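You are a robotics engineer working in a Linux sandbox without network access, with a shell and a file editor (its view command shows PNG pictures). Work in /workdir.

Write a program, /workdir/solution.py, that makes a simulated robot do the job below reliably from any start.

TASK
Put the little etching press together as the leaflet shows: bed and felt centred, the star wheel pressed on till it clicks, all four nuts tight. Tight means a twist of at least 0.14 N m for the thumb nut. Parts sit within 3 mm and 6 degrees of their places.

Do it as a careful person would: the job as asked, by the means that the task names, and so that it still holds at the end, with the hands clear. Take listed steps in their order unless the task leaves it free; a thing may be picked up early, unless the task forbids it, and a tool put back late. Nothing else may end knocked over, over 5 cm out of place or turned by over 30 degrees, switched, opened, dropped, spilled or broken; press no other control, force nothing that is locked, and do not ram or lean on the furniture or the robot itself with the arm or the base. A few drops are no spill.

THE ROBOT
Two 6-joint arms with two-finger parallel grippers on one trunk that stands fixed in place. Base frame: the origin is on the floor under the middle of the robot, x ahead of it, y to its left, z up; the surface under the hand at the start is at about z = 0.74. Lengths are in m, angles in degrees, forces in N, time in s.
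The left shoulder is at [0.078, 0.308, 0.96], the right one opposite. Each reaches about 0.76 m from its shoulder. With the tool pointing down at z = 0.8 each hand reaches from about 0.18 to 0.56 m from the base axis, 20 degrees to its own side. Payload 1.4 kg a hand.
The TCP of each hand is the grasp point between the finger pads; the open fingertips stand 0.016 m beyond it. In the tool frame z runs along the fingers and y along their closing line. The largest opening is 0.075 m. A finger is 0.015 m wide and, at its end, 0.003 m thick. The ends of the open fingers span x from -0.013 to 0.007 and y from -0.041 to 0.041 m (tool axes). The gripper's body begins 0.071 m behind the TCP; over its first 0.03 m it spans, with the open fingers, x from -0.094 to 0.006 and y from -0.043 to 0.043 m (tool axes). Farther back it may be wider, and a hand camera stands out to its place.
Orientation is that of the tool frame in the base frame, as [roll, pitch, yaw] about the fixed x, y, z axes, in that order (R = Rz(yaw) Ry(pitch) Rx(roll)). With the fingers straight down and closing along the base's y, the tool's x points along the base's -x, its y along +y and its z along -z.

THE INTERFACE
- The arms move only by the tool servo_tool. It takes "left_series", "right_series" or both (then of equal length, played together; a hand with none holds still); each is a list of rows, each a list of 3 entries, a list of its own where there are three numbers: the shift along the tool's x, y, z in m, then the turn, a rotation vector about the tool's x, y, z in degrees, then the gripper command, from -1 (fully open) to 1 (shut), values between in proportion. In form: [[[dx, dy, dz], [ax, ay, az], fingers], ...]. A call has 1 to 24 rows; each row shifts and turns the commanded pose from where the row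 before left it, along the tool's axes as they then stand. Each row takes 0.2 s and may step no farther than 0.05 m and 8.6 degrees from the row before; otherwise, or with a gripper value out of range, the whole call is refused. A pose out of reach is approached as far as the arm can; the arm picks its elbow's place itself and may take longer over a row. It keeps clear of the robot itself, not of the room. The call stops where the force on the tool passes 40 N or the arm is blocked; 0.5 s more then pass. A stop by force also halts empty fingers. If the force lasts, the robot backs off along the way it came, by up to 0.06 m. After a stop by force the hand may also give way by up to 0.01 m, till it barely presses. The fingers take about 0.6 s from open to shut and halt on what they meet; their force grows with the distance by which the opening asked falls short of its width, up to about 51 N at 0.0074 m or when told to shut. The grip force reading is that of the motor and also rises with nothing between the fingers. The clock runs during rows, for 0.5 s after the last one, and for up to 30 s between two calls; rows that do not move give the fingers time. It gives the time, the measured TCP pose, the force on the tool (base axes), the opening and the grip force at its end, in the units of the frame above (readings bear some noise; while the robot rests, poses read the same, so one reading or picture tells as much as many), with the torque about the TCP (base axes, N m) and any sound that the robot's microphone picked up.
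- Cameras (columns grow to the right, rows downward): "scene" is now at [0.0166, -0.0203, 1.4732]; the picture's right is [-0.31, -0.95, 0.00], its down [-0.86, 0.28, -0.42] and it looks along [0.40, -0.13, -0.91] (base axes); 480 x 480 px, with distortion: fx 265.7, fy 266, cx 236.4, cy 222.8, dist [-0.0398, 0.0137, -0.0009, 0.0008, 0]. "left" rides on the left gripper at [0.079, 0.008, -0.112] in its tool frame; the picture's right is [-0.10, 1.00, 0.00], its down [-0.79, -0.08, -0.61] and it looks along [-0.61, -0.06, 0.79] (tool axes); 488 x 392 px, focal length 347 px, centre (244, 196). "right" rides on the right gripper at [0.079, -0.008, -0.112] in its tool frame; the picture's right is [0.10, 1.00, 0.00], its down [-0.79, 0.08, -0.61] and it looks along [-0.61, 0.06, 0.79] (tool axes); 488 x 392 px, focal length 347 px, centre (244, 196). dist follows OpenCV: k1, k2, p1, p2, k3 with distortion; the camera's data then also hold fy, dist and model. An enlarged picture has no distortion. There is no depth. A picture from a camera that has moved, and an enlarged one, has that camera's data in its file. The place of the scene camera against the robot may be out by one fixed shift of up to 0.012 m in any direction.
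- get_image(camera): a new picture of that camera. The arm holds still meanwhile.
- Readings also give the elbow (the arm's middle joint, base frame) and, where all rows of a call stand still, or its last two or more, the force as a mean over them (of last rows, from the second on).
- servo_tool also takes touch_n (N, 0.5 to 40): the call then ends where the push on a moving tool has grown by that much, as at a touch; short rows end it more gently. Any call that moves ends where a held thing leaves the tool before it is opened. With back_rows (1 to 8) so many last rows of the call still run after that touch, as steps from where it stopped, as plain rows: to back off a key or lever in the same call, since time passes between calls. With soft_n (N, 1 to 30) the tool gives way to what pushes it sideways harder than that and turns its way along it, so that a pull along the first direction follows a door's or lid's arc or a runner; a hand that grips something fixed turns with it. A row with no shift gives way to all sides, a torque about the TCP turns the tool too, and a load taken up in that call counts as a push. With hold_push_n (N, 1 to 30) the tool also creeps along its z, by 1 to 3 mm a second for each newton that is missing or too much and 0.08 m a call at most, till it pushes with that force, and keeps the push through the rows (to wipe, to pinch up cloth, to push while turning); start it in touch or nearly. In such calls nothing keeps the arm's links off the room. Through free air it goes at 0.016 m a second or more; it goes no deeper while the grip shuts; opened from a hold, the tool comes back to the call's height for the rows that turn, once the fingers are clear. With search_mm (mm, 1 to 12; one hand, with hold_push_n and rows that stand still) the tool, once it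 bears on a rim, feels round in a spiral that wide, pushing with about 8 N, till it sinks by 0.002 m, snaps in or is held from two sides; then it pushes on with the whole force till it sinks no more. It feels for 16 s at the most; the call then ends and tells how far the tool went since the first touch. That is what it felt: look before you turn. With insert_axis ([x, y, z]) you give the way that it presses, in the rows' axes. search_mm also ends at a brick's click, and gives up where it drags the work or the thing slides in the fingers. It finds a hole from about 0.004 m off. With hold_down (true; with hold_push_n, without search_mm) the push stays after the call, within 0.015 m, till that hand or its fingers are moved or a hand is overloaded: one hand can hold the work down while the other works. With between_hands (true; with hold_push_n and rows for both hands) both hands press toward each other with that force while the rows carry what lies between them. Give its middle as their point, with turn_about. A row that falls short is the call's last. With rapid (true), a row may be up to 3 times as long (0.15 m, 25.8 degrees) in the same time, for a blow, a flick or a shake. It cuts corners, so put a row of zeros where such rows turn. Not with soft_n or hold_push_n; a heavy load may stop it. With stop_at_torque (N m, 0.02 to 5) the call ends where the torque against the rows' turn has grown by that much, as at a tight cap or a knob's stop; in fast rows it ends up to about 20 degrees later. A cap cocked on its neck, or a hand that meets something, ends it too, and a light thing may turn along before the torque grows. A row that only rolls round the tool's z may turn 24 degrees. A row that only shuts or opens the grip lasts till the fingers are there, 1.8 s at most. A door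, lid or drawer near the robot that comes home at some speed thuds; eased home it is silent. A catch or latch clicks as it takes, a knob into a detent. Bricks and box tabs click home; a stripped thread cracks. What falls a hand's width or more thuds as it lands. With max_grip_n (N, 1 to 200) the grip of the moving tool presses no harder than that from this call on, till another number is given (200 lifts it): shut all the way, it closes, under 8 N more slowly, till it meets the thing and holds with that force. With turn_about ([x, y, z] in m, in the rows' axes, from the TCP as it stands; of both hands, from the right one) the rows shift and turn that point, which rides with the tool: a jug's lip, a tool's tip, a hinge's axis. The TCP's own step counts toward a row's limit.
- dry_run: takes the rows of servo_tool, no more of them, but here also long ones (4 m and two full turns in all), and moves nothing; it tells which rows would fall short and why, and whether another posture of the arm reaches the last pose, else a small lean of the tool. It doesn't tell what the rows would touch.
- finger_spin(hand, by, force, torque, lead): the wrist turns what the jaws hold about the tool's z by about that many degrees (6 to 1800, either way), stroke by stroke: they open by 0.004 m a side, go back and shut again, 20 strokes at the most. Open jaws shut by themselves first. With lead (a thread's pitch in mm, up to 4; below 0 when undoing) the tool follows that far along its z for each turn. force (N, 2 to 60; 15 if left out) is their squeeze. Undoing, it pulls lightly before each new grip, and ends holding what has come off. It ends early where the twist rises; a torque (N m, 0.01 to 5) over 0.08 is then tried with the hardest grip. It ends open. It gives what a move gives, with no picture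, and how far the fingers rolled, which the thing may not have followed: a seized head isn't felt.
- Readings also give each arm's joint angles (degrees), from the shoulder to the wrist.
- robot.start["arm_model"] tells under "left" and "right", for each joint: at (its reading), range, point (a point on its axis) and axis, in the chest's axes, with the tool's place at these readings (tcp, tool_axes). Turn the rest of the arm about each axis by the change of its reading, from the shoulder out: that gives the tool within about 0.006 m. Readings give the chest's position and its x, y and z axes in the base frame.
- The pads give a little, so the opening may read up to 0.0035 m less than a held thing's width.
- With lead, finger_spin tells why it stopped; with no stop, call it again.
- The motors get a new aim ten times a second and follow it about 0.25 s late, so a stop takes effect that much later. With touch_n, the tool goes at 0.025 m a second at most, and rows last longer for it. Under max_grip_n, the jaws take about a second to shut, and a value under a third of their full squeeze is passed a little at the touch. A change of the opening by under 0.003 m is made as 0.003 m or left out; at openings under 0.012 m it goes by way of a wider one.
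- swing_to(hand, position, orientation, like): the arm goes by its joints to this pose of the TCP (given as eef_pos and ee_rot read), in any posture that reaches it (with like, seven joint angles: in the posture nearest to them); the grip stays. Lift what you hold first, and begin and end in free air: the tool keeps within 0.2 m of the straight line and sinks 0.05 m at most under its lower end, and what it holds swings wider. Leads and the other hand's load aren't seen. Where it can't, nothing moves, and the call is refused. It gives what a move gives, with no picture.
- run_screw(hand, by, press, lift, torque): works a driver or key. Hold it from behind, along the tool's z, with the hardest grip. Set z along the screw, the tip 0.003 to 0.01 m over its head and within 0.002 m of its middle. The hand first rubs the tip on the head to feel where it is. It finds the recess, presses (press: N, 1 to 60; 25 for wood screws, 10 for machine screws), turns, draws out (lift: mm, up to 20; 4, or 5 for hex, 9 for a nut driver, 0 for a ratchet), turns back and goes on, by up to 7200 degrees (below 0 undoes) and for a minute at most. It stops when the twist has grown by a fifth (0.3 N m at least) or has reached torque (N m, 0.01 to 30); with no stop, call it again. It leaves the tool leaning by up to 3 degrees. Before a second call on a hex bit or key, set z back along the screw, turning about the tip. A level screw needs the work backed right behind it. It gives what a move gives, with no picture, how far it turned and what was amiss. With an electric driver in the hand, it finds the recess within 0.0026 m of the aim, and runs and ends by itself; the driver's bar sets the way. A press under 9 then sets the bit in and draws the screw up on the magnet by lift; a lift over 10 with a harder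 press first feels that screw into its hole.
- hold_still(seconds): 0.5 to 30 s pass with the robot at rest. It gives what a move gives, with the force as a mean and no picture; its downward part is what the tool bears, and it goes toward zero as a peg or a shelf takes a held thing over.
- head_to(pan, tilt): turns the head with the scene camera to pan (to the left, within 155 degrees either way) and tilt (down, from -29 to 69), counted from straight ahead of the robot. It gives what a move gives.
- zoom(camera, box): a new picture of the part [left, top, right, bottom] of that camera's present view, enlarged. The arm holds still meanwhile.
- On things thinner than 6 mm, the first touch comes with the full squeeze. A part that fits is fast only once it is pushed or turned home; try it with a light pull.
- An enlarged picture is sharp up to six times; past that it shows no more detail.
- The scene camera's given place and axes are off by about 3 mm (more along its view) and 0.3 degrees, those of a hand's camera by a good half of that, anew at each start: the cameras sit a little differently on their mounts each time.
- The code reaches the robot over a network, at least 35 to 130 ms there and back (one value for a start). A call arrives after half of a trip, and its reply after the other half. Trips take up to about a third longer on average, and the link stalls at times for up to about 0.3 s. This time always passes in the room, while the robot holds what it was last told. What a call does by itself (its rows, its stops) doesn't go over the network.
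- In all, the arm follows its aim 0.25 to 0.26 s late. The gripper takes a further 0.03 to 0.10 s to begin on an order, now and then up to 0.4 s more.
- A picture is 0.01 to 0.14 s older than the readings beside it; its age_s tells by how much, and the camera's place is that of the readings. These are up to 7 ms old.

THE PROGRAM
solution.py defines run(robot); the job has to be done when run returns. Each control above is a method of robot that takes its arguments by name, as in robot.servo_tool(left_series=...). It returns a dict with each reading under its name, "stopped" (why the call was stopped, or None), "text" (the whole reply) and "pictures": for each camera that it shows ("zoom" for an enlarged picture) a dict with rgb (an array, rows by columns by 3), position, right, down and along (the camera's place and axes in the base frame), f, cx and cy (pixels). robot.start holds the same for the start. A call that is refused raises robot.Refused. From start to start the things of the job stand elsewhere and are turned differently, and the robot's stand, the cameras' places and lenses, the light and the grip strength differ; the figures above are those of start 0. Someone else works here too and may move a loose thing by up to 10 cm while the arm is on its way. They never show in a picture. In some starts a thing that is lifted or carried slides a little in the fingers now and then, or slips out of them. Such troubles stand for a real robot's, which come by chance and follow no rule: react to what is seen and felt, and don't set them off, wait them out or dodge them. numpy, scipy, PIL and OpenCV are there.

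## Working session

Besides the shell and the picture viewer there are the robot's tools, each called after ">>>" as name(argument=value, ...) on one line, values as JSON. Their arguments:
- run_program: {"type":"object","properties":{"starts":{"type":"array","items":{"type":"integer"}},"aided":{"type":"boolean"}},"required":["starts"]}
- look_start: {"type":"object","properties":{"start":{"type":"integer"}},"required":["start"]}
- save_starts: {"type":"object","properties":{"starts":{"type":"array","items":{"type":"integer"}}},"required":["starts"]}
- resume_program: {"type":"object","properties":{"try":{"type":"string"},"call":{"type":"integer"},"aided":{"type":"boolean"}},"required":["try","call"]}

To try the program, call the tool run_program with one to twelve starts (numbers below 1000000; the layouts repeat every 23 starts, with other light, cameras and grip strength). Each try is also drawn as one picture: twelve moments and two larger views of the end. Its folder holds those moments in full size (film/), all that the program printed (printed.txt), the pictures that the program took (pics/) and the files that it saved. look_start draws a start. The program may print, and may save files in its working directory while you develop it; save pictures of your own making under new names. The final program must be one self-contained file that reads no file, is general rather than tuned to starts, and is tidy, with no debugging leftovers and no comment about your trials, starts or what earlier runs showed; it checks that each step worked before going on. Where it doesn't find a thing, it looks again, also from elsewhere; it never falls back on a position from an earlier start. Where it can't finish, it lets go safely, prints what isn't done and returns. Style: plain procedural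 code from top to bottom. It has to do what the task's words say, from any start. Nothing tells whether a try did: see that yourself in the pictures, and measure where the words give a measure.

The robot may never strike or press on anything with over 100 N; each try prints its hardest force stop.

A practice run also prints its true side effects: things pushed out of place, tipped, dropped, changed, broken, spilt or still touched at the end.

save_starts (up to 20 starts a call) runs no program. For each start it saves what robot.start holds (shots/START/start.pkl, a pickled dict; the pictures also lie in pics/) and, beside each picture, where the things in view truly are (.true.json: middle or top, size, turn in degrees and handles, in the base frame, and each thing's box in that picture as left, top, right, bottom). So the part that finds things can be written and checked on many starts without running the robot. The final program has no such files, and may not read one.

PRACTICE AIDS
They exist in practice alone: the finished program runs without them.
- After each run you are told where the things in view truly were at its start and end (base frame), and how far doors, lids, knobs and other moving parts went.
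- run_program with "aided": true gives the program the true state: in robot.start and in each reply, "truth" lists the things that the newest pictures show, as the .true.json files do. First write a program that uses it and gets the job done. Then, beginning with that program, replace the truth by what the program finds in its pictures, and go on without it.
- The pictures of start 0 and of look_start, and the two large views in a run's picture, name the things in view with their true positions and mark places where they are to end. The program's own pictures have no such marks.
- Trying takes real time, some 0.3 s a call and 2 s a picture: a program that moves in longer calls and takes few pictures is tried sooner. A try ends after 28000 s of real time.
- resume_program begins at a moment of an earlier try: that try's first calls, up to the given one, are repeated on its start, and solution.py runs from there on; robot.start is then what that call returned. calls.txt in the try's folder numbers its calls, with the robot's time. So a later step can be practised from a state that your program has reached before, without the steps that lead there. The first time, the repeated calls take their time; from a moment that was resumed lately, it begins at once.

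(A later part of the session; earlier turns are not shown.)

```bash
cd /workdir; cat src/10*.py src/20*.py src/30*.py
```

```text
"""Put the little etching press together.

Every part has a model made of convex pieces. The models' edges are fitted to the pictures, and one Kalman
filter keeps the poses of all parts together with the errors of both arms and of all cameras. Grasps and paths
are planned against the same models. Lengths are in mm and angles in degrees, except in the calls to the robot.
"""
import functools
import itertools

import cv2
import numpy as np
from scipy.sparse.csgraph import shortest_path
from scipy.spatial import ConvexHull
from scipy.spatial.transform import Rotation

cv2.setNumThreads(1)
RAD = np.pi / 180
X, Y, Z = np.eye(3)


class Record:
    """Just some named values."""

    def __init__(self, **values):
        self.__dict__.update(values)


class Trouble(Exception):
    """A step did not work out."""


# ---------------------------------------------------------------- poses

def norm(v):
    return np.linalg.norm(v, axis=-1)


def unit(v):
    v = np.asarray(v, float)
    return v / np.maximum(norm(v), 1e-12)[..., None]


def shift(v):
    """The pose (or poses) of a pure translation."""
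    v = np.asarray(v, float)
    T = np.zeros(v.shape[:-1] + (4, 4)) + np.eye(4)
    T[..., :3, 3] = v
    return T


def turn(axis, angle=1.0):
    """The pose (or poses) of a pure rotation by the rotation vector axis * angle."""
    v = np.asarray(angle, float)[..., None] * np.asarray(axis, float)
    T = shift(np.zeros(v.shape))
    T[..., :3, :3] = Rotation.from_rotvec(v.reshape(-1, 3), degrees=True).as_matrix().reshape(v.shape + (3,))
    return T


def frame(origin, x, y, z):
    T = shift(origin + 0 * x + 0 * y + 0 * z)
    T[..., :3, 0], T[..., :3, 1], T[..., :3, 2] = x, y, z
    return T


def inverse(T):
    back = np.zeros(T.shape) + np.eye(4)
    back[..., :3, :3] = np.swapaxes(T[..., :3, :3], -1, -2)
    back[..., :3, 3:] = -back[..., :3, :3] @ T[..., :3, 3:]
    return back


def apply(T, points):
    """Points (n by 3) carried by a pose, or by each of many poses."""
    return points @ np.swapaxes(T[..., :3, :3], -1, -2) + T[..., None, :3, 3]


def spot(T, point=(0, 0, 0)):
    """Where a point given in a frame lies."""
    return T[..., :3, :3] @ np.asarray(point, float) + T[..., :3, 3]


def nudge(T, step):
    """A pose shifted by step[:3] and turned about its own origin by step[3:], both in the outer axes."""
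    moved = turn(step[..., 3:]) @ T
    moved[..., :3, 3] = T[..., :3, 3] + step[..., :3]
    return moved


def between(A, B):
    """The step that nudges pose A to pose B."""
    rotation = Rotation.from_matrix(B[..., :3, :3] @ np.swapaxes(A[..., :3, :3], -1, -2))
    return np.concatenate([B[..., :3, 3] - A[..., :3, 3], rotation.as_rotvec(degrees=True)], axis=-1)


def angle_between(a, b):
    return np.arccos(np.clip((unit(a) * unit(b)).sum(-1), -1, 1)) / RAD


def swing(a, b):
    """The shortest rotation vector that takes direction a to direction b."""
    return unit(np.cross(a, b)) * angle_between(a, b)[..., None]


def across(d):
    """Two unit vectors at right angles to d."""
    a = unit(np.cross(d, Z if abs(d[2]) < 0.9 else X))
    return a, np.cross(d, a)


# ---------------------------------------------------------------- shapes

def prism(outline, low, high, axis=2):
    order = ([2, 0, 1], [0, 2, 1], [0, 1, 2])[axis]
    A, B = (np.array([[a, b, c] for a, b in outline], float)[:, order] for c in (low, high))
    return loft(A, B)


def loft(A, B):
    """The convex piece between two polygons with matching corners."""
    A, B = np.asarray(A, float), np.asarray(B, float)
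    lines = [(P[i - 1], P[i]) for P in (A, B) for i in range(len(P))] + list(zip(A, B))
    return dict(lines=lines, ribs=lines, corners=np.r_[A, B])


def box(x0, x1, y0, y1, z0, z1):
    return prism([(x0, y0), (x1, y0), (x1, y1), (x0, y1)], z0, z1)


def circle(centre, axis, radius, count):
    """Points round a circle, and its tangents there."""
    a, b = across(axis)
    t = np.arange(count)[:, None] * 2 * np.pi / count
    return centre + radius * (a * np.cos(t) + b * np.sin(t)), b * np.cos(t) - a * np.sin(t)


def rod(a, b, radius):
    a, b = np.array(a, float), np.array(b, float)
    axis, count = unit(b - a), 6 if radius < 5 else 12
    A, B = (circle(end, axis, radius, count)[0] for end in (a, b))
    return dict(rods=[(a, b, radius)], rings=[(a, axis, radius), (b, axis, radius)], corners=np.r_[A, B],
                ribs=list(zip(A, B))[::2 if radius < 8 else 1])


def ring(centre, axis, radius):
    """The rim of a hole."""
    return dict(rings=[(np.array(centre, float), axis, radius)])


def ball(centre, radius):
    centre = np.array(centre, float)
    return dict(balls=[(centre, radius)], corners=np.concatenate([circle(centre, d, radius, 8)[0] for d in (X, Y, Z)]))


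def along(a, b, step):
    count = max(1, round(norm(b - a) / step))
    return a + (b - a) * ((np.arange(count) + 0.5) / count)[:, None]


def make_shape(pieces, step=1.0):
    """Gather what is needed to draw a shape's edges (sampled every step) and to measure distances to it."""
    def gather(key):
        return [item for piece in pieces for item in piece.get(key, [])]

    edges = [(along(a, b, step), unit(b - a)) for a, b in gather('lines')]
    edges += [circle(c, d, r, max(10, round(2 * np.pi * r / step))) for c, d, r in gather('rings')]
    hulls = [ConvexHull(piece['corners']).equations for piece in pieces if 'corners' in piece]
    hulls = [planes[np.unique(planes.round(4) + 0, axis=0, return_index=True)[1]] for planes in hulls]
    corners = np.unique(np.array(gather('corners')).round(3), axis=0)
    probes = np.concatenate([corners] + [along(a, b, 5) for a, b in gather('ribs')])
    return Record(points=np.concatenate([p for p, _ in edges]), step=step,
                  tangents=np.concatenate([d + 0 * p for p, d in edges]), rods=gather('rods'), balls=gather('balls'),
                  hulls=hulls, planes=np.concatenate(hulls), starts=np.cumsum([0] + [len(h) for h in hulls[:-1]]),
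                  solids=[piece['corners'] for piece in pieces if 'corners' in piece], corners=corners,
                  probes=probes, low=corners.min(0), high=corners.max(0), radius=norm(corners).max())


def outline(shape, eye):
    """Points and tangents of all edges of a shape, with the contours of its round pieces as seen from eye."""
    points, tangents = [shape.points], [shape.tangents]
    for a, b, radius in shape.rods:
        axis = unit(b - a)
        to_eye = eye - a - axis * ((eye - a) @ axis)
        k, out = min(radius / max(norm(to_eye), 1e-6), 0.99), unit(to_eye)
        for side in (1, -1):
            offset = radius * (out * k + side * np.cross(axis, out) * np.sqrt(1 - k * k))
            points.append(along(a, b, shape.step) + offset)
            tangents.append(axis + 0 * points[-1])
    for centre, radius in shape.balls:
        p, t = circle(centre, unit(eye - centre), radius, round(2 * np.pi * radius / shape.step))
        points.append(p)
        tangents.append(t)
    return np.concatenate(points), np.concatenate(tangents)


def hidden(shape, points, eye, slack=0.12):
    """Whether the shape, shrunk by slack, lies between eye and each point."""
    planes = shape.planes
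    at_eye = planes[:, :3] @ eye + planes[:, 3] + slack
    fall = at_eye - (points @ planes[:, :3].T + planes[:, 3] + slack)
    cut = at_eye / np.where(np.abs(fall) < 1e-9, 1e-9, fall)
    entering = fall > -1e-9
    enter = np.maximum.reduceat(np.where(entering, cut, 0), shape.starts, axis=1)
    leave = np.minimum.reduceat(np.where(entering, 1, cut), shape.starts, axis=1)
    return (np.maximum(enter, 0) < np.minimum(leave, 1)).any(1)


def gap(shape, points, most=30.0):
    """The distance of points from a shape (below 0 inside it), up to most."""
    result = np.full(points.shape[:-1], most)
    near = ((points > shape.low - most) & (points < shape.high + most)).all(-1)
    if near.any():
        close = points[near].T
        result[near] = np.min([(h[:, :3] @ close + h[:, 3:]).max(0) for h in shape.hulls], axis=0).clip(max=most)
    return result


# ---------------------------------------------------------------- the parts

TABLE = 740.0
BOARD = 9.0
SLEEPER = 8.0
FEET = 4.0
ROD_TOP = 151.0
SIGNS = (1, -1)
RODS = [(28 * sx, 38 * sy) for sx in SIGNS for sy in SIGNS]


def base_pieces():
    """Origin under the middle of the plate, which stands on feet; the red mark is on the side of -y."""
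    pieces = [box(-104.5, 104.5, -50.2, 50.2, 0, 12), box(-30, 30, -52, -50.2, 2.5, 10.5)]
    pieces += [dict(corners=box(-98, 98, -46, 46, -FEET, 0)['corners'])]
    pieces += [rod([x, y, 12], [x, y, ROD_TOP - 0.5], 2.73) for x, y in RODS]
    for x, y in itertools.product((78, -78), (35, -35)):
        pieces.append(box(x - 8.5, x + 8.5, y - 4.9, y + 4.9, 12, 58.5))
        for s in SIGNS:
            prong = [(x + s * 3.5, 58.5), (x + s * 8.5, 58.5), (x + s * 8.5, 68), (x + s * 5.5, 68), (x + s * 3.5, 65)]
            pieces.append(prism(prong, y - 4.9, y + 4.9, axis=1))
    return pieces


def cheek_pieces():
    pieces = [box(-6.5, 6.5, -8, 8, 0, 35)]
    for s in SIGNS:
        column = [(s * 6.5, 0), (s * 39, 0), (s * 39, 112), (s * 8.5, 112), (s * 6.5, 109)]
        pieces += [prism(column, -8, 8, axis=1), ring([s * 28, 0, 112], Z, 3.4), ring([s * 28, 0, 0], Z, 3.4)]
    return pieces


def roller_pieces(*lengths):
    return [rod([0, a, 0], [0, b, 0], radius) for a, b, radius in lengths]


def wheel_pieces():
    """Origin at the mouth of the hub's hole."""
    pieces = [rod([0, 0, 0], [0, 0, 32], 11)]
    for d in (X, Y, -X, -Y):
        pieces += [rod(10.7 * d + 16 * Z, 41 * d + 16 * Z, 3), ball(46 * d + 16 * Z, 6)]
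    return pieces


def block_pieces():
    return [box(-6, 6, -8, 8, -14, 14), box(-10, 10, 8.7, 11.5, -4, 14), box(-10, 10, -11.5, -8.7, -4, 14)]


def bridge_pieces():
    return [box(-39, 39, -8, 8, -5, 5)] + [ring([x, 0, z], Z, 3.4) for x in (28, -28) for z in (5, -5)]


def nut_pieces():
    """A twelve-sided head over a round collar."""
    corners = [(12 * np.cos(a), 12 * np.sin(a)) for a in np.arange(12) * 30 * RAD]
    head = prism(corners, -3, 7)
    head.update(lines=head['lines'][:24], rods=[(-3 * Z, 7 * Z, 11.85)])
    return [head, rod(-7 * Z, -3 * Z, 7), ring([0, 0, 7], Z, 3.1), ring([0, 0, -7], Z, 3.1)]


SHAPES = dict(
    base=make_shape(base_pieces(), 2),
    cheek=make_shape(cheek_pieces(), 1.5),
    guide=make_shape(roller_pieces((-29, 29, 7), (-41, -29, 3), (29, 41, 3))),
    drive=make_shape(roller_pieces((-29, 29, 15), (-58, -29, 6), (29, 47, 6), (-70, -58, 4))),
    wheel=make_shape(wheel_pieces()),
    bed=make_shape([box(-100, 100, -28, 28, -5, 5)], 1.5),
    felt=make_shape([box(-70, 70, -27, 27, -2.5, 2.5)], 1.5),
    top=make_shape(roller_pieces((-29, 29, 15), (-47, -29, 6), (29, 47, 6))),
    block=make_shape(block_pieces(), 0.7),
    bridge=make_shape(bridge_pieces()),
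    nut=make_shape(nut_pieces(), 0.7))

SWEPT_WHEEL = make_shape([rod([0, 0, 0], [0, 0, 32], 11), rod([0, 0, 10], [0, 0, 22], 53)], 20)
PLATE = [box(-105, 105, -52, 52, -3, 70), box(-42, 42, -52, 52, 0, 156)]
FOOTPRINTS = [make_shape(PLATE, 50), make_shape(PLATE + [box(-22, 22, -82, -52, 1, 105), box(-53, 53, -90, -52, 12, 95)], 50)]

# The places of the parts in the frame of the base.
SEATS = dict(
    cheek=[shift([0, y, 12]) for y in (38, -38)],
    guide=[shift([x, 0, 62]) for x in (78, -78)],
    drive=[shift([0, 0, 54])],
    wheel=[shift([0, -57, 54]) @ turn(X, 90)],
    bed=[shift([0, 0, 74])],
    felt=[shift([0, 0, 81.5])],
    top=[shift([0, 0, 99])],
    block=[shift([0, y, 119]) for y in (38, -38)],
    bridge=[shift([0, y, 138]) for y in (38, -38)],
    nut=[shift([x, y, 150]) for x, y in RODS])

# Height of a finger along the tool's z, its extent in x there and its thickness.
FINGER = [(16, -5, 7, 3), (6, -14, 7.4, 5.5), (-12, -27, 8, 10.5), (-30, -42, 9, 17), (-44, -60, 9.5, 22),
          (-55, -94, 10, 30), (-68, -94, 10, 30)]
WIDEST = 75.0
PINCH = np.array([-2, 0, 8.])


@functools.cache
def gripper_shape(opening, with_camera=True):
    """The gripper in the tool's frame, for an opening in whole mm."""
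    pieces = [box(-94, 19, -50, 50, -88, -68), box(-88, -68, -15, 15, -109, -88),
              rod([-44, 0, -88], [-44, 0, -200], 31)]
    if with_camera:
        pieces += [box(-13, 80, -14, 14, -128, -108), box(72, 107, -26, 26, -141, -115)]
    for s in SIGNS:
        inner = s * opening / 2
        slices = [[(x0, inner, z), (x1, inner, z), (x1, inner + s * t, z), (x0, inner + s * t, z)]
                  for z, x0, x1, t in FINGER]
        pieces += [loft(a, b) for a, b in zip(slices, slices[1:])]
    return make_shape(pieces, 20)


# ---------------------------------------------------------------- the arms' geometry

SHOULDER = np.array([60, 300, 960.])
UPPER_ARM, FOREARM, WRIST, HAND = 264, np.array([-60, 0, 245.]), 74, np.array([44, 0, 166.2])
STRAIGHT = np.arctan2(-FOREARM[0], FOREARM[2]) / RAD
LOWEST = np.array([-100, -88, STRAIGHT, -88, -88, -118])
HIGHEST = np.array([100, 118, 170, 88, 88, 118])
JOINT_AXES = np.array([Z, Y, Y, Y, X, Z])

# The torque (N m) of each joint's motor for each degree by which the joint trails its aim.
STIFFNESS = np.array([4.5, 5, 5, 0.18, 0.18, 0.18])


def links(arm, u):
    """The frames of the six joints and of the tool for joint angles u."""
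    offsets = [SHOULDER * [1, arm.side, 1], 20 * X, UPPER_ARM * Z, FOREARM, WRIST * Z, 0 * Z]
    T, frames = np.eye(4), []
    for j, offset in enumerate(offsets):
        T = T @ shift(offset) @ turn(JOINT_AXES[j], u[..., j])
        frames.append(T)
    return frames + [T @ shift(HAND)]


def forward(arm, u):
    return links(arm, u)[-1]


def solve(arm, T):
    """The joint angles for tool poses; the elbow's angle falls below STRAIGHT where the pose is too far."""
    w = spot(T, -HAND) - SHOULDER * [1, arm.side, 1]
    heading = np.arctan2(w[..., 1], w[..., 0]) / RAD
    M = turn(Z, -heading) @ T
    pitch = np.arctan2(M[..., 0, 2], M[..., 2, 2])
    out = np.hypot(w[..., 0], w[..., 1]) - 20 - WRIST * np.sin(pitch)
    up = w[..., 2] - WRIST * np.cos(pitch)
    forearm = norm(FOREARM)
    cosine = (out ** 2 + up ** 2 - UPPER_ARM ** 2 - forearm ** 2) / (2 * UPPER_ARM * forearm)
    bend = np.arccos(np.clip(cosine, -1, 1))
    shoulder = (np.arctan2(out, up) - np.arctan2(forearm * np.sin(bend), UPPER_ARM + forearm * np.cos(bend))) / RAD
    elbow = STRAIGHT + bend / RAD - 100 * np.maximum(cosine - 1, 0)
    return np.stack([heading, shoulder, elbow, (pitch / RAD - shoulder - elbow + 180) % 360 - 180,
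                     np.arcsin(np.clip(-M[..., 1, 2], -1, 1)) / RAD, np.arctan2(M[..., 1, 0], M[..., 1, 1]) / RAD], -1)


def gravity_load(arm, u):
    """Roughly the torque (N m) that the arm's own weight puts on each joint."""
    frames = links(arm, u)
    at = [spot(T) for T in frames]
    weights = [(1, 12, (at[1] + at[2]) / 2), (2, 9, (at[2] + at[3]) / 2), (3, 4.5, spot(frames[3], [-40, 0, 52])),
               (4, 4, at[4]), (5, 6.5, spot(frames[6], [-44, 0, -90]))]
    torques = [sum((np.cross(centre - at[j], -weight * Z) * (frames[j][..., :3, :3] @ JOINT_AXES[j])).sum(-1)
                   for link, weight, centre in weights if link >= j) for j in range(6)]
    return np.stack(torques, -1) / 1000


LIMBS = [(1, make_shape([rod([0, 0, -60], [0, 0, UPPER_ARM + 30], 48)], 50)),
         (2, make_shape([rod([-50, 0, -20], FOREARM + 30 * Z, 48)], 50)),
         (3, make_shape([rod([-25, 0, -30], [-25, 0, WRIST + 25], 52)], 50))]


def limbs(arm, u):
    """The shapes of the upper arm, forearm and wrist, with their poses."""
    frames = links(arm, u)
    return [(shape, frames[j]) for j, shape in LIMBS]
```

```bash
cd /workdir; cat src/40*.py src/60*.py
```

```text
# ---------------------------------------------------------------- what is known, and how well

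world = Record(robot=None, cov=np.zeros((0, 0)), bodies=[], parts=[], fixtures=[], boards=[], arms=[], scene=None,
               base=None, table=None, racks=[], bumps=[], clicked=False)

USUAL_LOAD = np.array([0, 9, 5, 0.4, 0, 0])
PLAY = np.array([0.17, 0.06, 0.04, 0.05, 0.1, 0.08])
WANDER = np.array([0.05, 0.07, 0.07, 0.1, 0.1, 0.1])


def claim(sigmas):
    """Add unknowns with these standard deviations to the filter and return their indices."""
    count = len(world.cov)
    world.cov = np.pad(world.cov, (0, len(sigmas)))
    world.cov[count:, count:] = np.diag(np.square(sigmas))
    return slice(count, count + len(sigmas))


def six(mm, degrees):
    """Standard deviations of a pose; each argument is one number, or a pair for level and upright."""
    return np.concatenate([np.broadcast_to(v, 2)[[0, 0, 1]] for v in (mm, degrees)]).astype(float)


def add_body(T, sigmas, on=None, **more):
    """A rigid body with pose T in the frame of what it is on: an arm, another body or (None) the room."""
    body = Record(T=T, on=on, slot=claim(sigmas), **more)
    world.bodies.append(body)
    return body


def is_arm(thing):
    return hasattr(thing, 'side')


def error_terms(arm, u, play):
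    """A joint is off by a constant, by its sag, by its play and by a wandering rest: the four factors."""
    return np.stack([1 + 0 * u, gravity_load(arm, u) - USUAL_LOAD, play + 0 * u, 1 + 0 * u], axis=-2)


def joint_error(arm, u, play=0):
    return (error_terms(arm, u, play) * arm.error).sum(-2)


def true_joints(arm):
    return arm.read + joint_error(arm, arm.read, arm.play)


def where(thing):
    """The pose of a body, or of an arm's tool, in the room."""
    if thing is None:
        return np.eye(4)
    return thing.tool if is_arm(thing) else where(thing.on) @ thing.T


def both(R):
    return np.kron(np.eye(2), R[:3, :3])


def lever(offset):
    """How a point at an offset shifts and turns with a nudge."""
    L = np.eye(6)
    L[:3, 3:] = np.cross(np.eye(3), offset).T * RAD
    return L


def sway(thing, point):
    """How a point riding on a thing shifts and turns with each unknown of the filter."""
    J = np.zeros((6, len(world.cov)))
    if thing is None:
        return J
    if is_arm(thing):
        frames = links(thing, true_joints(thing))
        axes = [T[:3, :3] @ axis for T, axis in zip(frames, JOINT_AXES)]
        screws = np.array([np.r_[np.cross(a, point - spot(T)) * RAD, a] for T, a in zip(frames, axes)]).T
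        J[:, thing.slot] = np.hstack([screws * term for term in error_terms(thing, thing.read, thing.play)])
        return J
    J[:, thing.slot] = lever(point - spot(where(thing))) @ both(where(thing.on))
    return J + sway(thing.on, point)


def absorb(H, information, pull):
    """Kalman update with a measurement of H @ unknowns, given by its information matrix and vector."""
    cross = world.cov @ H.T
    gain = cross @ np.linalg.inv(np.eye(len(H)) + information @ H @ cross)
    change = gain @ pull
    world.cov = world.cov - gain @ information @ cross.T
    world.cov = (world.cov + world.cov.T) / 2
    for body in world.bodies:
        body.T = nudge(body.T, change[body.slot])
    for arm in world.arms:
        arm.error += change[arm.slot].reshape(4, 6)
        arm.tool = forward(arm, true_joints(arm))


def spread(body, sigmas):
    """The covariance of a body's pose if it shifts, and turns about its middle or the fingers, by sigmas."""
    pivot = PINCH if is_arm(body.on) else spot(body.T, (body.shape.low + body.shape.high) / 2)
    L = lever(spot(body.T) - pivot) * sigmas
    return L @ L.T


def assume(body, T, sigmas):
    """Take it as measured that a body has the pose T on what it is on."""
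    information = np.linalg.inv(spread(body, sigmas))
    absorb(np.eye(len(world.cov))[body.slot], information, information @ between(body.T, T))


def loosen(body, sigmas):
    """Allow for the body having moved."""
    world.cov[body.slot, body.slot] += spread(body, sigmas)


def unsettle(arm):
    """Allow for the joints having given way, unread, to a new load."""
    rest = slice(arm.slot.stop - 6, arm.slot.stop)
    world.cov[rest, rest] += np.diag(WANDER ** 2)


def attach(body, holder):
    """From now on the body rides on holder."""
    T = where(body)
    F = both(where(holder)).T @ (sway(body, spot(T)) - sway(holder, spot(T)))
    rows = F @ world.cov
    rows[:, body.slot] = rows @ F.T
    world.cov[body.slot, :], world.cov[:, body.slot] = rows, rows.T
    body.T, body.on = inverse(where(holder)) @ T, holder


def restart(body, T, sigmas, holder=None):
    """Forget where a body was, and begin anew from a pose in the room."""
    world.cov[body.slot, :] = world.cov[:, body.slot] = 0
    body.T, body.on = inverse(where(holder)) @ T, holder
    loosen(body, sigmas)


def note_joints(arm, u):
    """Follow the arm to new joint readings."""
    change = u - arm.read
    play = np.clip(arm.play + change / PLAY, -1, 1)
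    keep = np.exp(-np.abs(change).max() / 25)
    rest = slice(arm.slot.stop - 6, arm.slot.stop)
    world.cov[rest, :] *= keep
    world.cov[:, rest] *= keep
    world.cov[rest, rest] += np.diag((1 - keep ** 2) * WANDER ** 2 + (0.15 * PLAY * (play - arm.play)) ** 2)
    arm.error[3] *= keep
    arm.read, arm.play = u, play
    arm.tool = forward(arm, true_joints(arm))


def tool_reading(reply, arm):
    T = shift(np.array(reply[arm.name + '_eef_pos']) * 1000)
    T[:3, :3] = Rotation.from_euler('xyz', reply[arm.name + '_ee_rot'], degrees=True).as_matrix()
    return T


def camera_reading(picture):
    U, _, V = np.linalg.svd(np.c_[picture['right'], picture['down'], picture['along']])
    return frame(np.array(picture['position']) * 1000, *(U @ V).T)


def add_camera(name, picture, T, sigmas, on=None):
    height, width = picture['rgb'].shape[:2]
    return add_body(T, sigmas, on, name=name, given=T, size=np.array([width, height]), f=picture['f'],
                    centre=np.array([picture['cx'], picture['cy']]), barrel=picture.get('dist', [0, 0])[:2])


def wake(robot):
    """Set up the arms and cameras from the first readings."""
    world.robot = robot
    pictures = robot.start['pictures']
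    world.scene = add_camera('scene', pictures['scene'], camera_reading(pictures['scene']), six(7, 0.4))
    for name, side in (('left', 1), ('right', -1)):
        sigmas = np.r_[2, 2.5, 2, 3, 1.5, 2.5, 0, 0.25, 0.25, 0.3, 0.3, 0.3, 0.04 + 0 * PLAY, WANDER]
        arm = Record(name=name, side=side, slot=claim(sigmas), error=np.zeros((4, 6)), play=np.zeros(6), load=None,
                     opening=robot.start[name + '_opening'] * 1000, fingers=-1.0, force=np.zeros(3))
        arm.error[2] = -PLAY
        arm.aim = tool_reading(robot.start, arm)
        arm.read = solve(arm, arm.aim)
        arm.tool = arm.aim
        arm.camera = add_camera(name, pictures[name], inverse(arm.aim) @ camera_reading(pictures[name]),
                                six(1.5, 0.25), arm)
        world.arms.append(arm)


# ---------------------------------------------------------------- room to move

TRUNK = make_shape([box(-80, 110, -560, 560, 700, 900), box(0, 145, -170, 170, 700, 920), rod(900 * Z, 1500 * Z, 55)]
                   + [rod([60, 300 * s, low], [60, 300 * s, high], radius)
                      for s in SIGNS for low, high, radius in ((760, 880, 102), (880, 1010, 72))], 50)


def other(arm):
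    return world.arms[arm is world.arms[0]]


def carried(arm):
    """The part in a hand, with all that is mounted on it."""
    return [part for part in world.parts if arm.load and arm.load in (part, part.on)]


def obstacles(arm, without=()):
    """The shapes and poses of all that an arm has to keep clear of, but for the table."""
    bodies = [part for part in world.parts if part.found and part not in carried(arm)] + world.boards + world.fixtures
    things = [(body.shape, where(body)) for body in bodies if body not in without]
    second = other(arm)
    things += [(gripper_shape(round(second.opening)), second.tool)] + limbs(second, true_joints(second))
    return things + [(TRUNK, np.eye(4))]


def apart(shape, poses, second, T, most):
    """How far a shape at each of the poses is from a second shape at T, up to most."""
    result = np.full(len(poses), float(most))
    M = inverse(T) @ poses
    centres = spot(M, (shape.low + shape.high) / 2)
    outside = np.maximum(second.low - centres, centres - second.high).clip(0)
    near = np.flatnonzero(norm(outside) < norm(shape.high - shape.low) / 2 + most)
    for batch in np.array_split(near, len(near) // 200 + 1) if len(near) else ():
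        result[batch] = np.minimum(gap(second, apply(M[batch], shape.corners), most).min(1),
                                   gap(shape, apply(inverse(M[batch]), second.probes), most).min(1))
    return result


def clearance(shape, poses, things, most=15):
    """How far a shape at each of the poses is from the table and from the things, up to most."""
    result = np.minimum(apply(poses, shape.corners)[..., 2].min(1) - TABLE, most)
    for second, T in things:
        alive = np.flatnonzero(result > -3)
        result[alive] = np.minimum(result[alive], apart(shape, poses[alive], second, T, most))
    return result


def leeway(arm, tools):
    """How many degrees the joints keep from their ends at these poses of the tool."""
    u = solve(arm, tools)
    read = u - arm.error[0]
    bend = np.minimum(u, read)[..., 2] - STRAIGHT
    return np.minimum(np.minimum(read - LOWEST, HIGHEST - read).min(-1), (bend - 10) / 2)


def room_along(arm, joints, most=25, with_load=True):
    """The clearance of the gripper, of what it holds and of the wrist at each of the joint angles."""
    tools, things = forward(arm, joints), obstacles(arm)
    room = clearance(gripper_shape(round(max(arm.opening, opening_of(arm.fingers)))), tools, things, most)
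    if arm.load and with_load:
        room = np.minimum(room, clearance(arm.load.shape, tools @ arm.load.T, things, most))
    for shape, poses in limbs(arm, joints)[1:]:
        room = np.minimum(room, clearance(shape, poses, things[-5:-1], most))
    return room


def joint_line(arm, a, b):
    """Joint angles from a to b in steps that each fit a row."""
    travel = norm(np.diff(spot(forward(arm, np.linspace(a, b, 7))), axis=0)).max() * 6
    count = int(max(travel / 22, np.abs(b - a)[[0, 4, 5]].sum() / 7.5, np.abs(b - a).max() / 7.5)) + 1
    return np.linspace(a, b, count + 1)[1:]


def raised(arm, tool, height):
    """Joint angles for about this pose but higher up, leaning outward and drawn in as far as that needs."""
    out = unit((spot(tool) - SHOULDER * [1, arm.side, 1]) * [1, 1, 0])
    options = np.array([nudge(tool, np.r_[height * Z - back * out, np.cross(out, Z) * lean])
                        for back, lean in sorted(itertools.product((0, 15, 30, 60, 90), (0, 6, 12, 20, 30)), key=sum)])
    good = np.flatnonzero(leeway(arm, options) > 3)
    return solve(arm, options[good[0]]) if len(good) else None


def route(arm, goal):
    """Joint angles along a free way from where the arm is to a pose of the tool."""
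    start, end = true_joints(arm), solve(arm, goal)
    wanted = min(22.0, max(6.0, 0.4 * norm(spot(goal) - spot(arm.tool))))
    at_ends = room_along(arm, np.array([start, end])) - 0.5

    def shortfall(vias):
        stops = [start] + [via for via in vias if via is not None] + [end]
        joints = np.concatenate([joint_line(arm, a, b) for a, b in zip(stops, stops[1:])])
        tips = spot(forward(arm, joints))
        needed = np.minimum(wanted, np.minimum(at_ends[0] + 0.3 * norm(tips - spot(arm.tool)),
                                               at_ends[1] + 0.3 * norm(tips - spot(goal))))
        room = room_along(arm, joints)
        return (needed - room).max() + 100 * (room.min() < min(1, at_ends.min())), joints

    top = max(spot(arm.tool)[2], spot(goal)[2])
    plans = [[]] + [[raised(arm, T, up + level * (top - spot(T)[2])) for T in (arm.tool, goal)]
                    for up, level in ((30, 0), (30, 1), (70, 1), (120, 1), (170, 1))]
    dice = np.random.default_rng(0)
    for _ in range(30):
        ups = [raised(arm, T, dice.uniform(20, 170)) for T in (arm.tool, goal)]
        middle = (start + end) / 2 + dice.normal(size=6) * [12, 12, 12, 12, 12, 20] - [0, 20, 0, 0, 0, 0]
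        plans.append([ups[0], middle.clip(LOWEST + 8, HIGHEST - 8), ups[1]])
    best = (np.inf, None)
    for vias in plans:
        best = min(best, shortfall(vias), key=lambda tried: tried[0])
        if best[0] <= 0:
            break
    if best[0] > 10:
        raise Trouble(f'no free way for the {arm.name} arm')
    return best[1]


# ---------------------------------------------------------------- moving

STICTION = np.array([0.17, 0.3, 0.25, 0.5, 0.5, 0.3])


def opening_of(fingers):
    return (1 - fingers) / 2 * WIDEST


def note_reply(reply):
    for arm in world.arms:
        note_joints(arm, solve(arm, tool_reading(reply, arm)))
        arm.opening = reply[arm.name + '_opening'] * 1000
        arm.force = np.array(reply.get(arm.name + '_mean force', reply[arm.name + '_force']))
        arm.torque = np.array(reply[arm.name + '_torque'])
    world.clicked |= any('heard' in line and ('snap' in line or 'click' in line) for line in reply['text'].splitlines())
    return reply


def row_between(A, B, fingers):
    step = between(np.eye(4), inverse(A) @ B)
    return [(step[:3] / 1000).tolist(), step[3:].tolist(), float(fingers)]


def nearest_on(path, T):
    """The pose along a path that is nearest to T."""
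    shares = np.linspace(0, 1, 21)[:, None]
    poses = np.concatenate([nudge(A, between(A, B) * shares) for A, B in zip(path, path[1:])])
    return poses[norm(between(poses, T)).argmin()]


def servo(aims, **options):
    """Send arms (aims holds pairs of an arm and poses, as the robot reads them) on; say if they were stopped."""
    for first in range(0, len(aims[0][1]), 24):
        paths = [(arm, [arm.aim] + list(poses[first:first + 24])) for arm, poses in aims]
        series = {arm.name + '_series': [row_between(A, B, arm.fingers) for A, B in zip(path, path[1:])]
                  for arm, path in paths}
        reply = world.robot.servo_tool(**series, **options)
        stopped = reply['stopped'] or ('fell short' if 'short' in reply['text'] else None)
        for arm, path in paths:
            if not stopped and len(path) > 5:
                for u in solve(arm, np.array(path[1:-3])) + arm.read - solve(arm, arm.aim):
                    note_joints(arm, u)
            if stopped and "row's line" in stopped:
                arm.aim = nearest_on(path, tool_reading(reply, arm))
            else:
                arm.aim = tool_reading(reply, arm) if stopped or 'hold_push_n' in options else path[-1]
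        note_reply(reply)
        for arm, _ in paths:
            if arm.load and arm.load is not world.base and arm.opening < arm.gripped - 6:
                lose_load(arm)
        if stopped:
            return stopped
    return None


def lose_load(arm):
    """Note that the part has slipped out of the fingers."""
    part, arm.load = arm.load, None
    restart(part, where(part), six(30, 30))
    part.found = False
    raise Trouble(f'the {part.kind} slipped out of the {arm.name} hand')


def aims_for(arm, joints):
    """The poses to send so that the joints truly come to these angles."""
    play = np.clip(arm.play + (joints[-1] - joints[max(0, len(joints) - 4)]) / PLAY, -1, 1) if len(joints) > 1 else \
        np.clip(arm.play + (joints[-1] - true_joints(arm)) / PLAY, -1, 1)
    return forward(arm, joints - joint_error(arm, joints, play))


def in_rows(arm, poses):
    """The poses with as many in between as the size of a row calls for."""
    result = [arm.aim]
    for T in poses:
        A, step = result[-1], between(result[-1], T)
        count = int(max(norm(step[:3]) / 45, norm(step[3:]) / 8.4)) + 1
        result += list(nudge(A, step * np.arange(1, count + 1)[:, None] / count))
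    return result[1:]


def travel(arm, goal):
    """Bring the tool to a pose by a free way."""
    for _ in range(3):
        poses = in_rows(arm, aims_for(arm, route(arm, goal)))
        stopped = servo([(arm, poses + poses[-1:])])
        if not stopped:
            arm.aim = nudge(arm.aim, 0.3 * between(arm.aim, forward(arm, arm.read)))
            return
    raise Trouble(f'the {arm.name} arm was held up: {stopped}')


def line_of(arm, goal, step):
    """The poses to send for a straight move to goal; they keep the present lead of the aim over the arm."""
    way = between(arm.tool, goal)
    count = int(max(norm(way[:3]) / step, norm(way[3:]) / min(step, 6))) + 1
    joints = solve(arm, nudge(arm.tool, way * np.arange(1, count + 1)[:, None] / count))
    return in_rows(arm, nudge(aims_for(arm, joints), between(forward(arm, arm.read), arm.aim)))


def slide(arm, goal, step=10.0, **options):
    """Move the tool straight to a pose, by so many mm a row; say if it was stopped."""
    poses = line_of(arm, goal, step)
    return servo([(arm, poses + poses[-1:])], **options)


def follow(arm, tools, lead=None, **options):
    """Let the fingers obey, then take the tool through poses, with the present or a given lead of the aim."""
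    lead = between(forward(arm, arm.read), arm.aim) if lead is None else lead
    poses = in_rows(arm, nudge(aims_for(arm, solve(arm, tools)), lead))
    return servo([(arm, [arm.aim] + poses + poses[-1:])], **options)


def steer(arm, goal, within=0.8, tries=2):
    """Make small moves until the tool is at a pose, as far as the joint readings can tell."""
    for _ in range(tries):
        miss = between(arm.tool, goal)
        if norm(miss[:3]) < within and norm(miss[3:]) < 2 * within:
            break
        slide(arm, goal)


def plan_run_up(arm, goal, out):
    """How to come to a pose from a direction so that each joint takes up its friction and play the same way each time."""
    back = solve(arm, shift(10 * out) @ goal) - solve(arm, goal)
    sides = np.where(back < 0, -1, 1)
    return Record(back=sides * np.maximum(np.abs(back), 3 * STICTION + 2 * PLAY), lead=-sides * STICTION, count=0)


def arrive(arm, goal, run_up):
    """Back off and come to a pose, learning how far the joints trail their aims; return by how many mm it is missed."""
    joints = solve(arm, goal) + run_up.back * np.array([1, 1, 0.7, 0.45, 0.25, 0.1, 0, 0])[:, None]
    readings = joints - joint_error(arm, joints, -np.sign(run_up.back))
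    servo([(arm, in_rows(arm, forward(arm, readings + run_up.lead)))])
    run_up.count += 1
    aimed = solve(arm, arm.aim)
    arm.aim = forward(arm, aimed - (aimed - arm.read - run_up.lead) / min(run_up.count, 2))
    return norm(between(arm.tool, goal)[:2])


def set_fingers(arm, opening, **options):
    arm.fingers = float(np.clip(1 - 2 * opening / WIDEST, -1, 1))
    return servo([(arm, [arm.aim])], **options)


def pointing(heading, pitch=0.0):
    """The tool pointing down with its camera behind it, then leaning ahead by pitch and turned to a heading."""
    return turn(Z, heading) @ turn(Y, 180 - np.asarray(pitch))


def park(arm):
    """Take an arm out of the way, to its own side."""
    goal = shift([200, 500 * arm.side, 1010]) @ pointing(40 * arm.side, 10)
    if norm(spot(arm.tool) - spot(goal)) > 30:
        travel(arm, goal)
```

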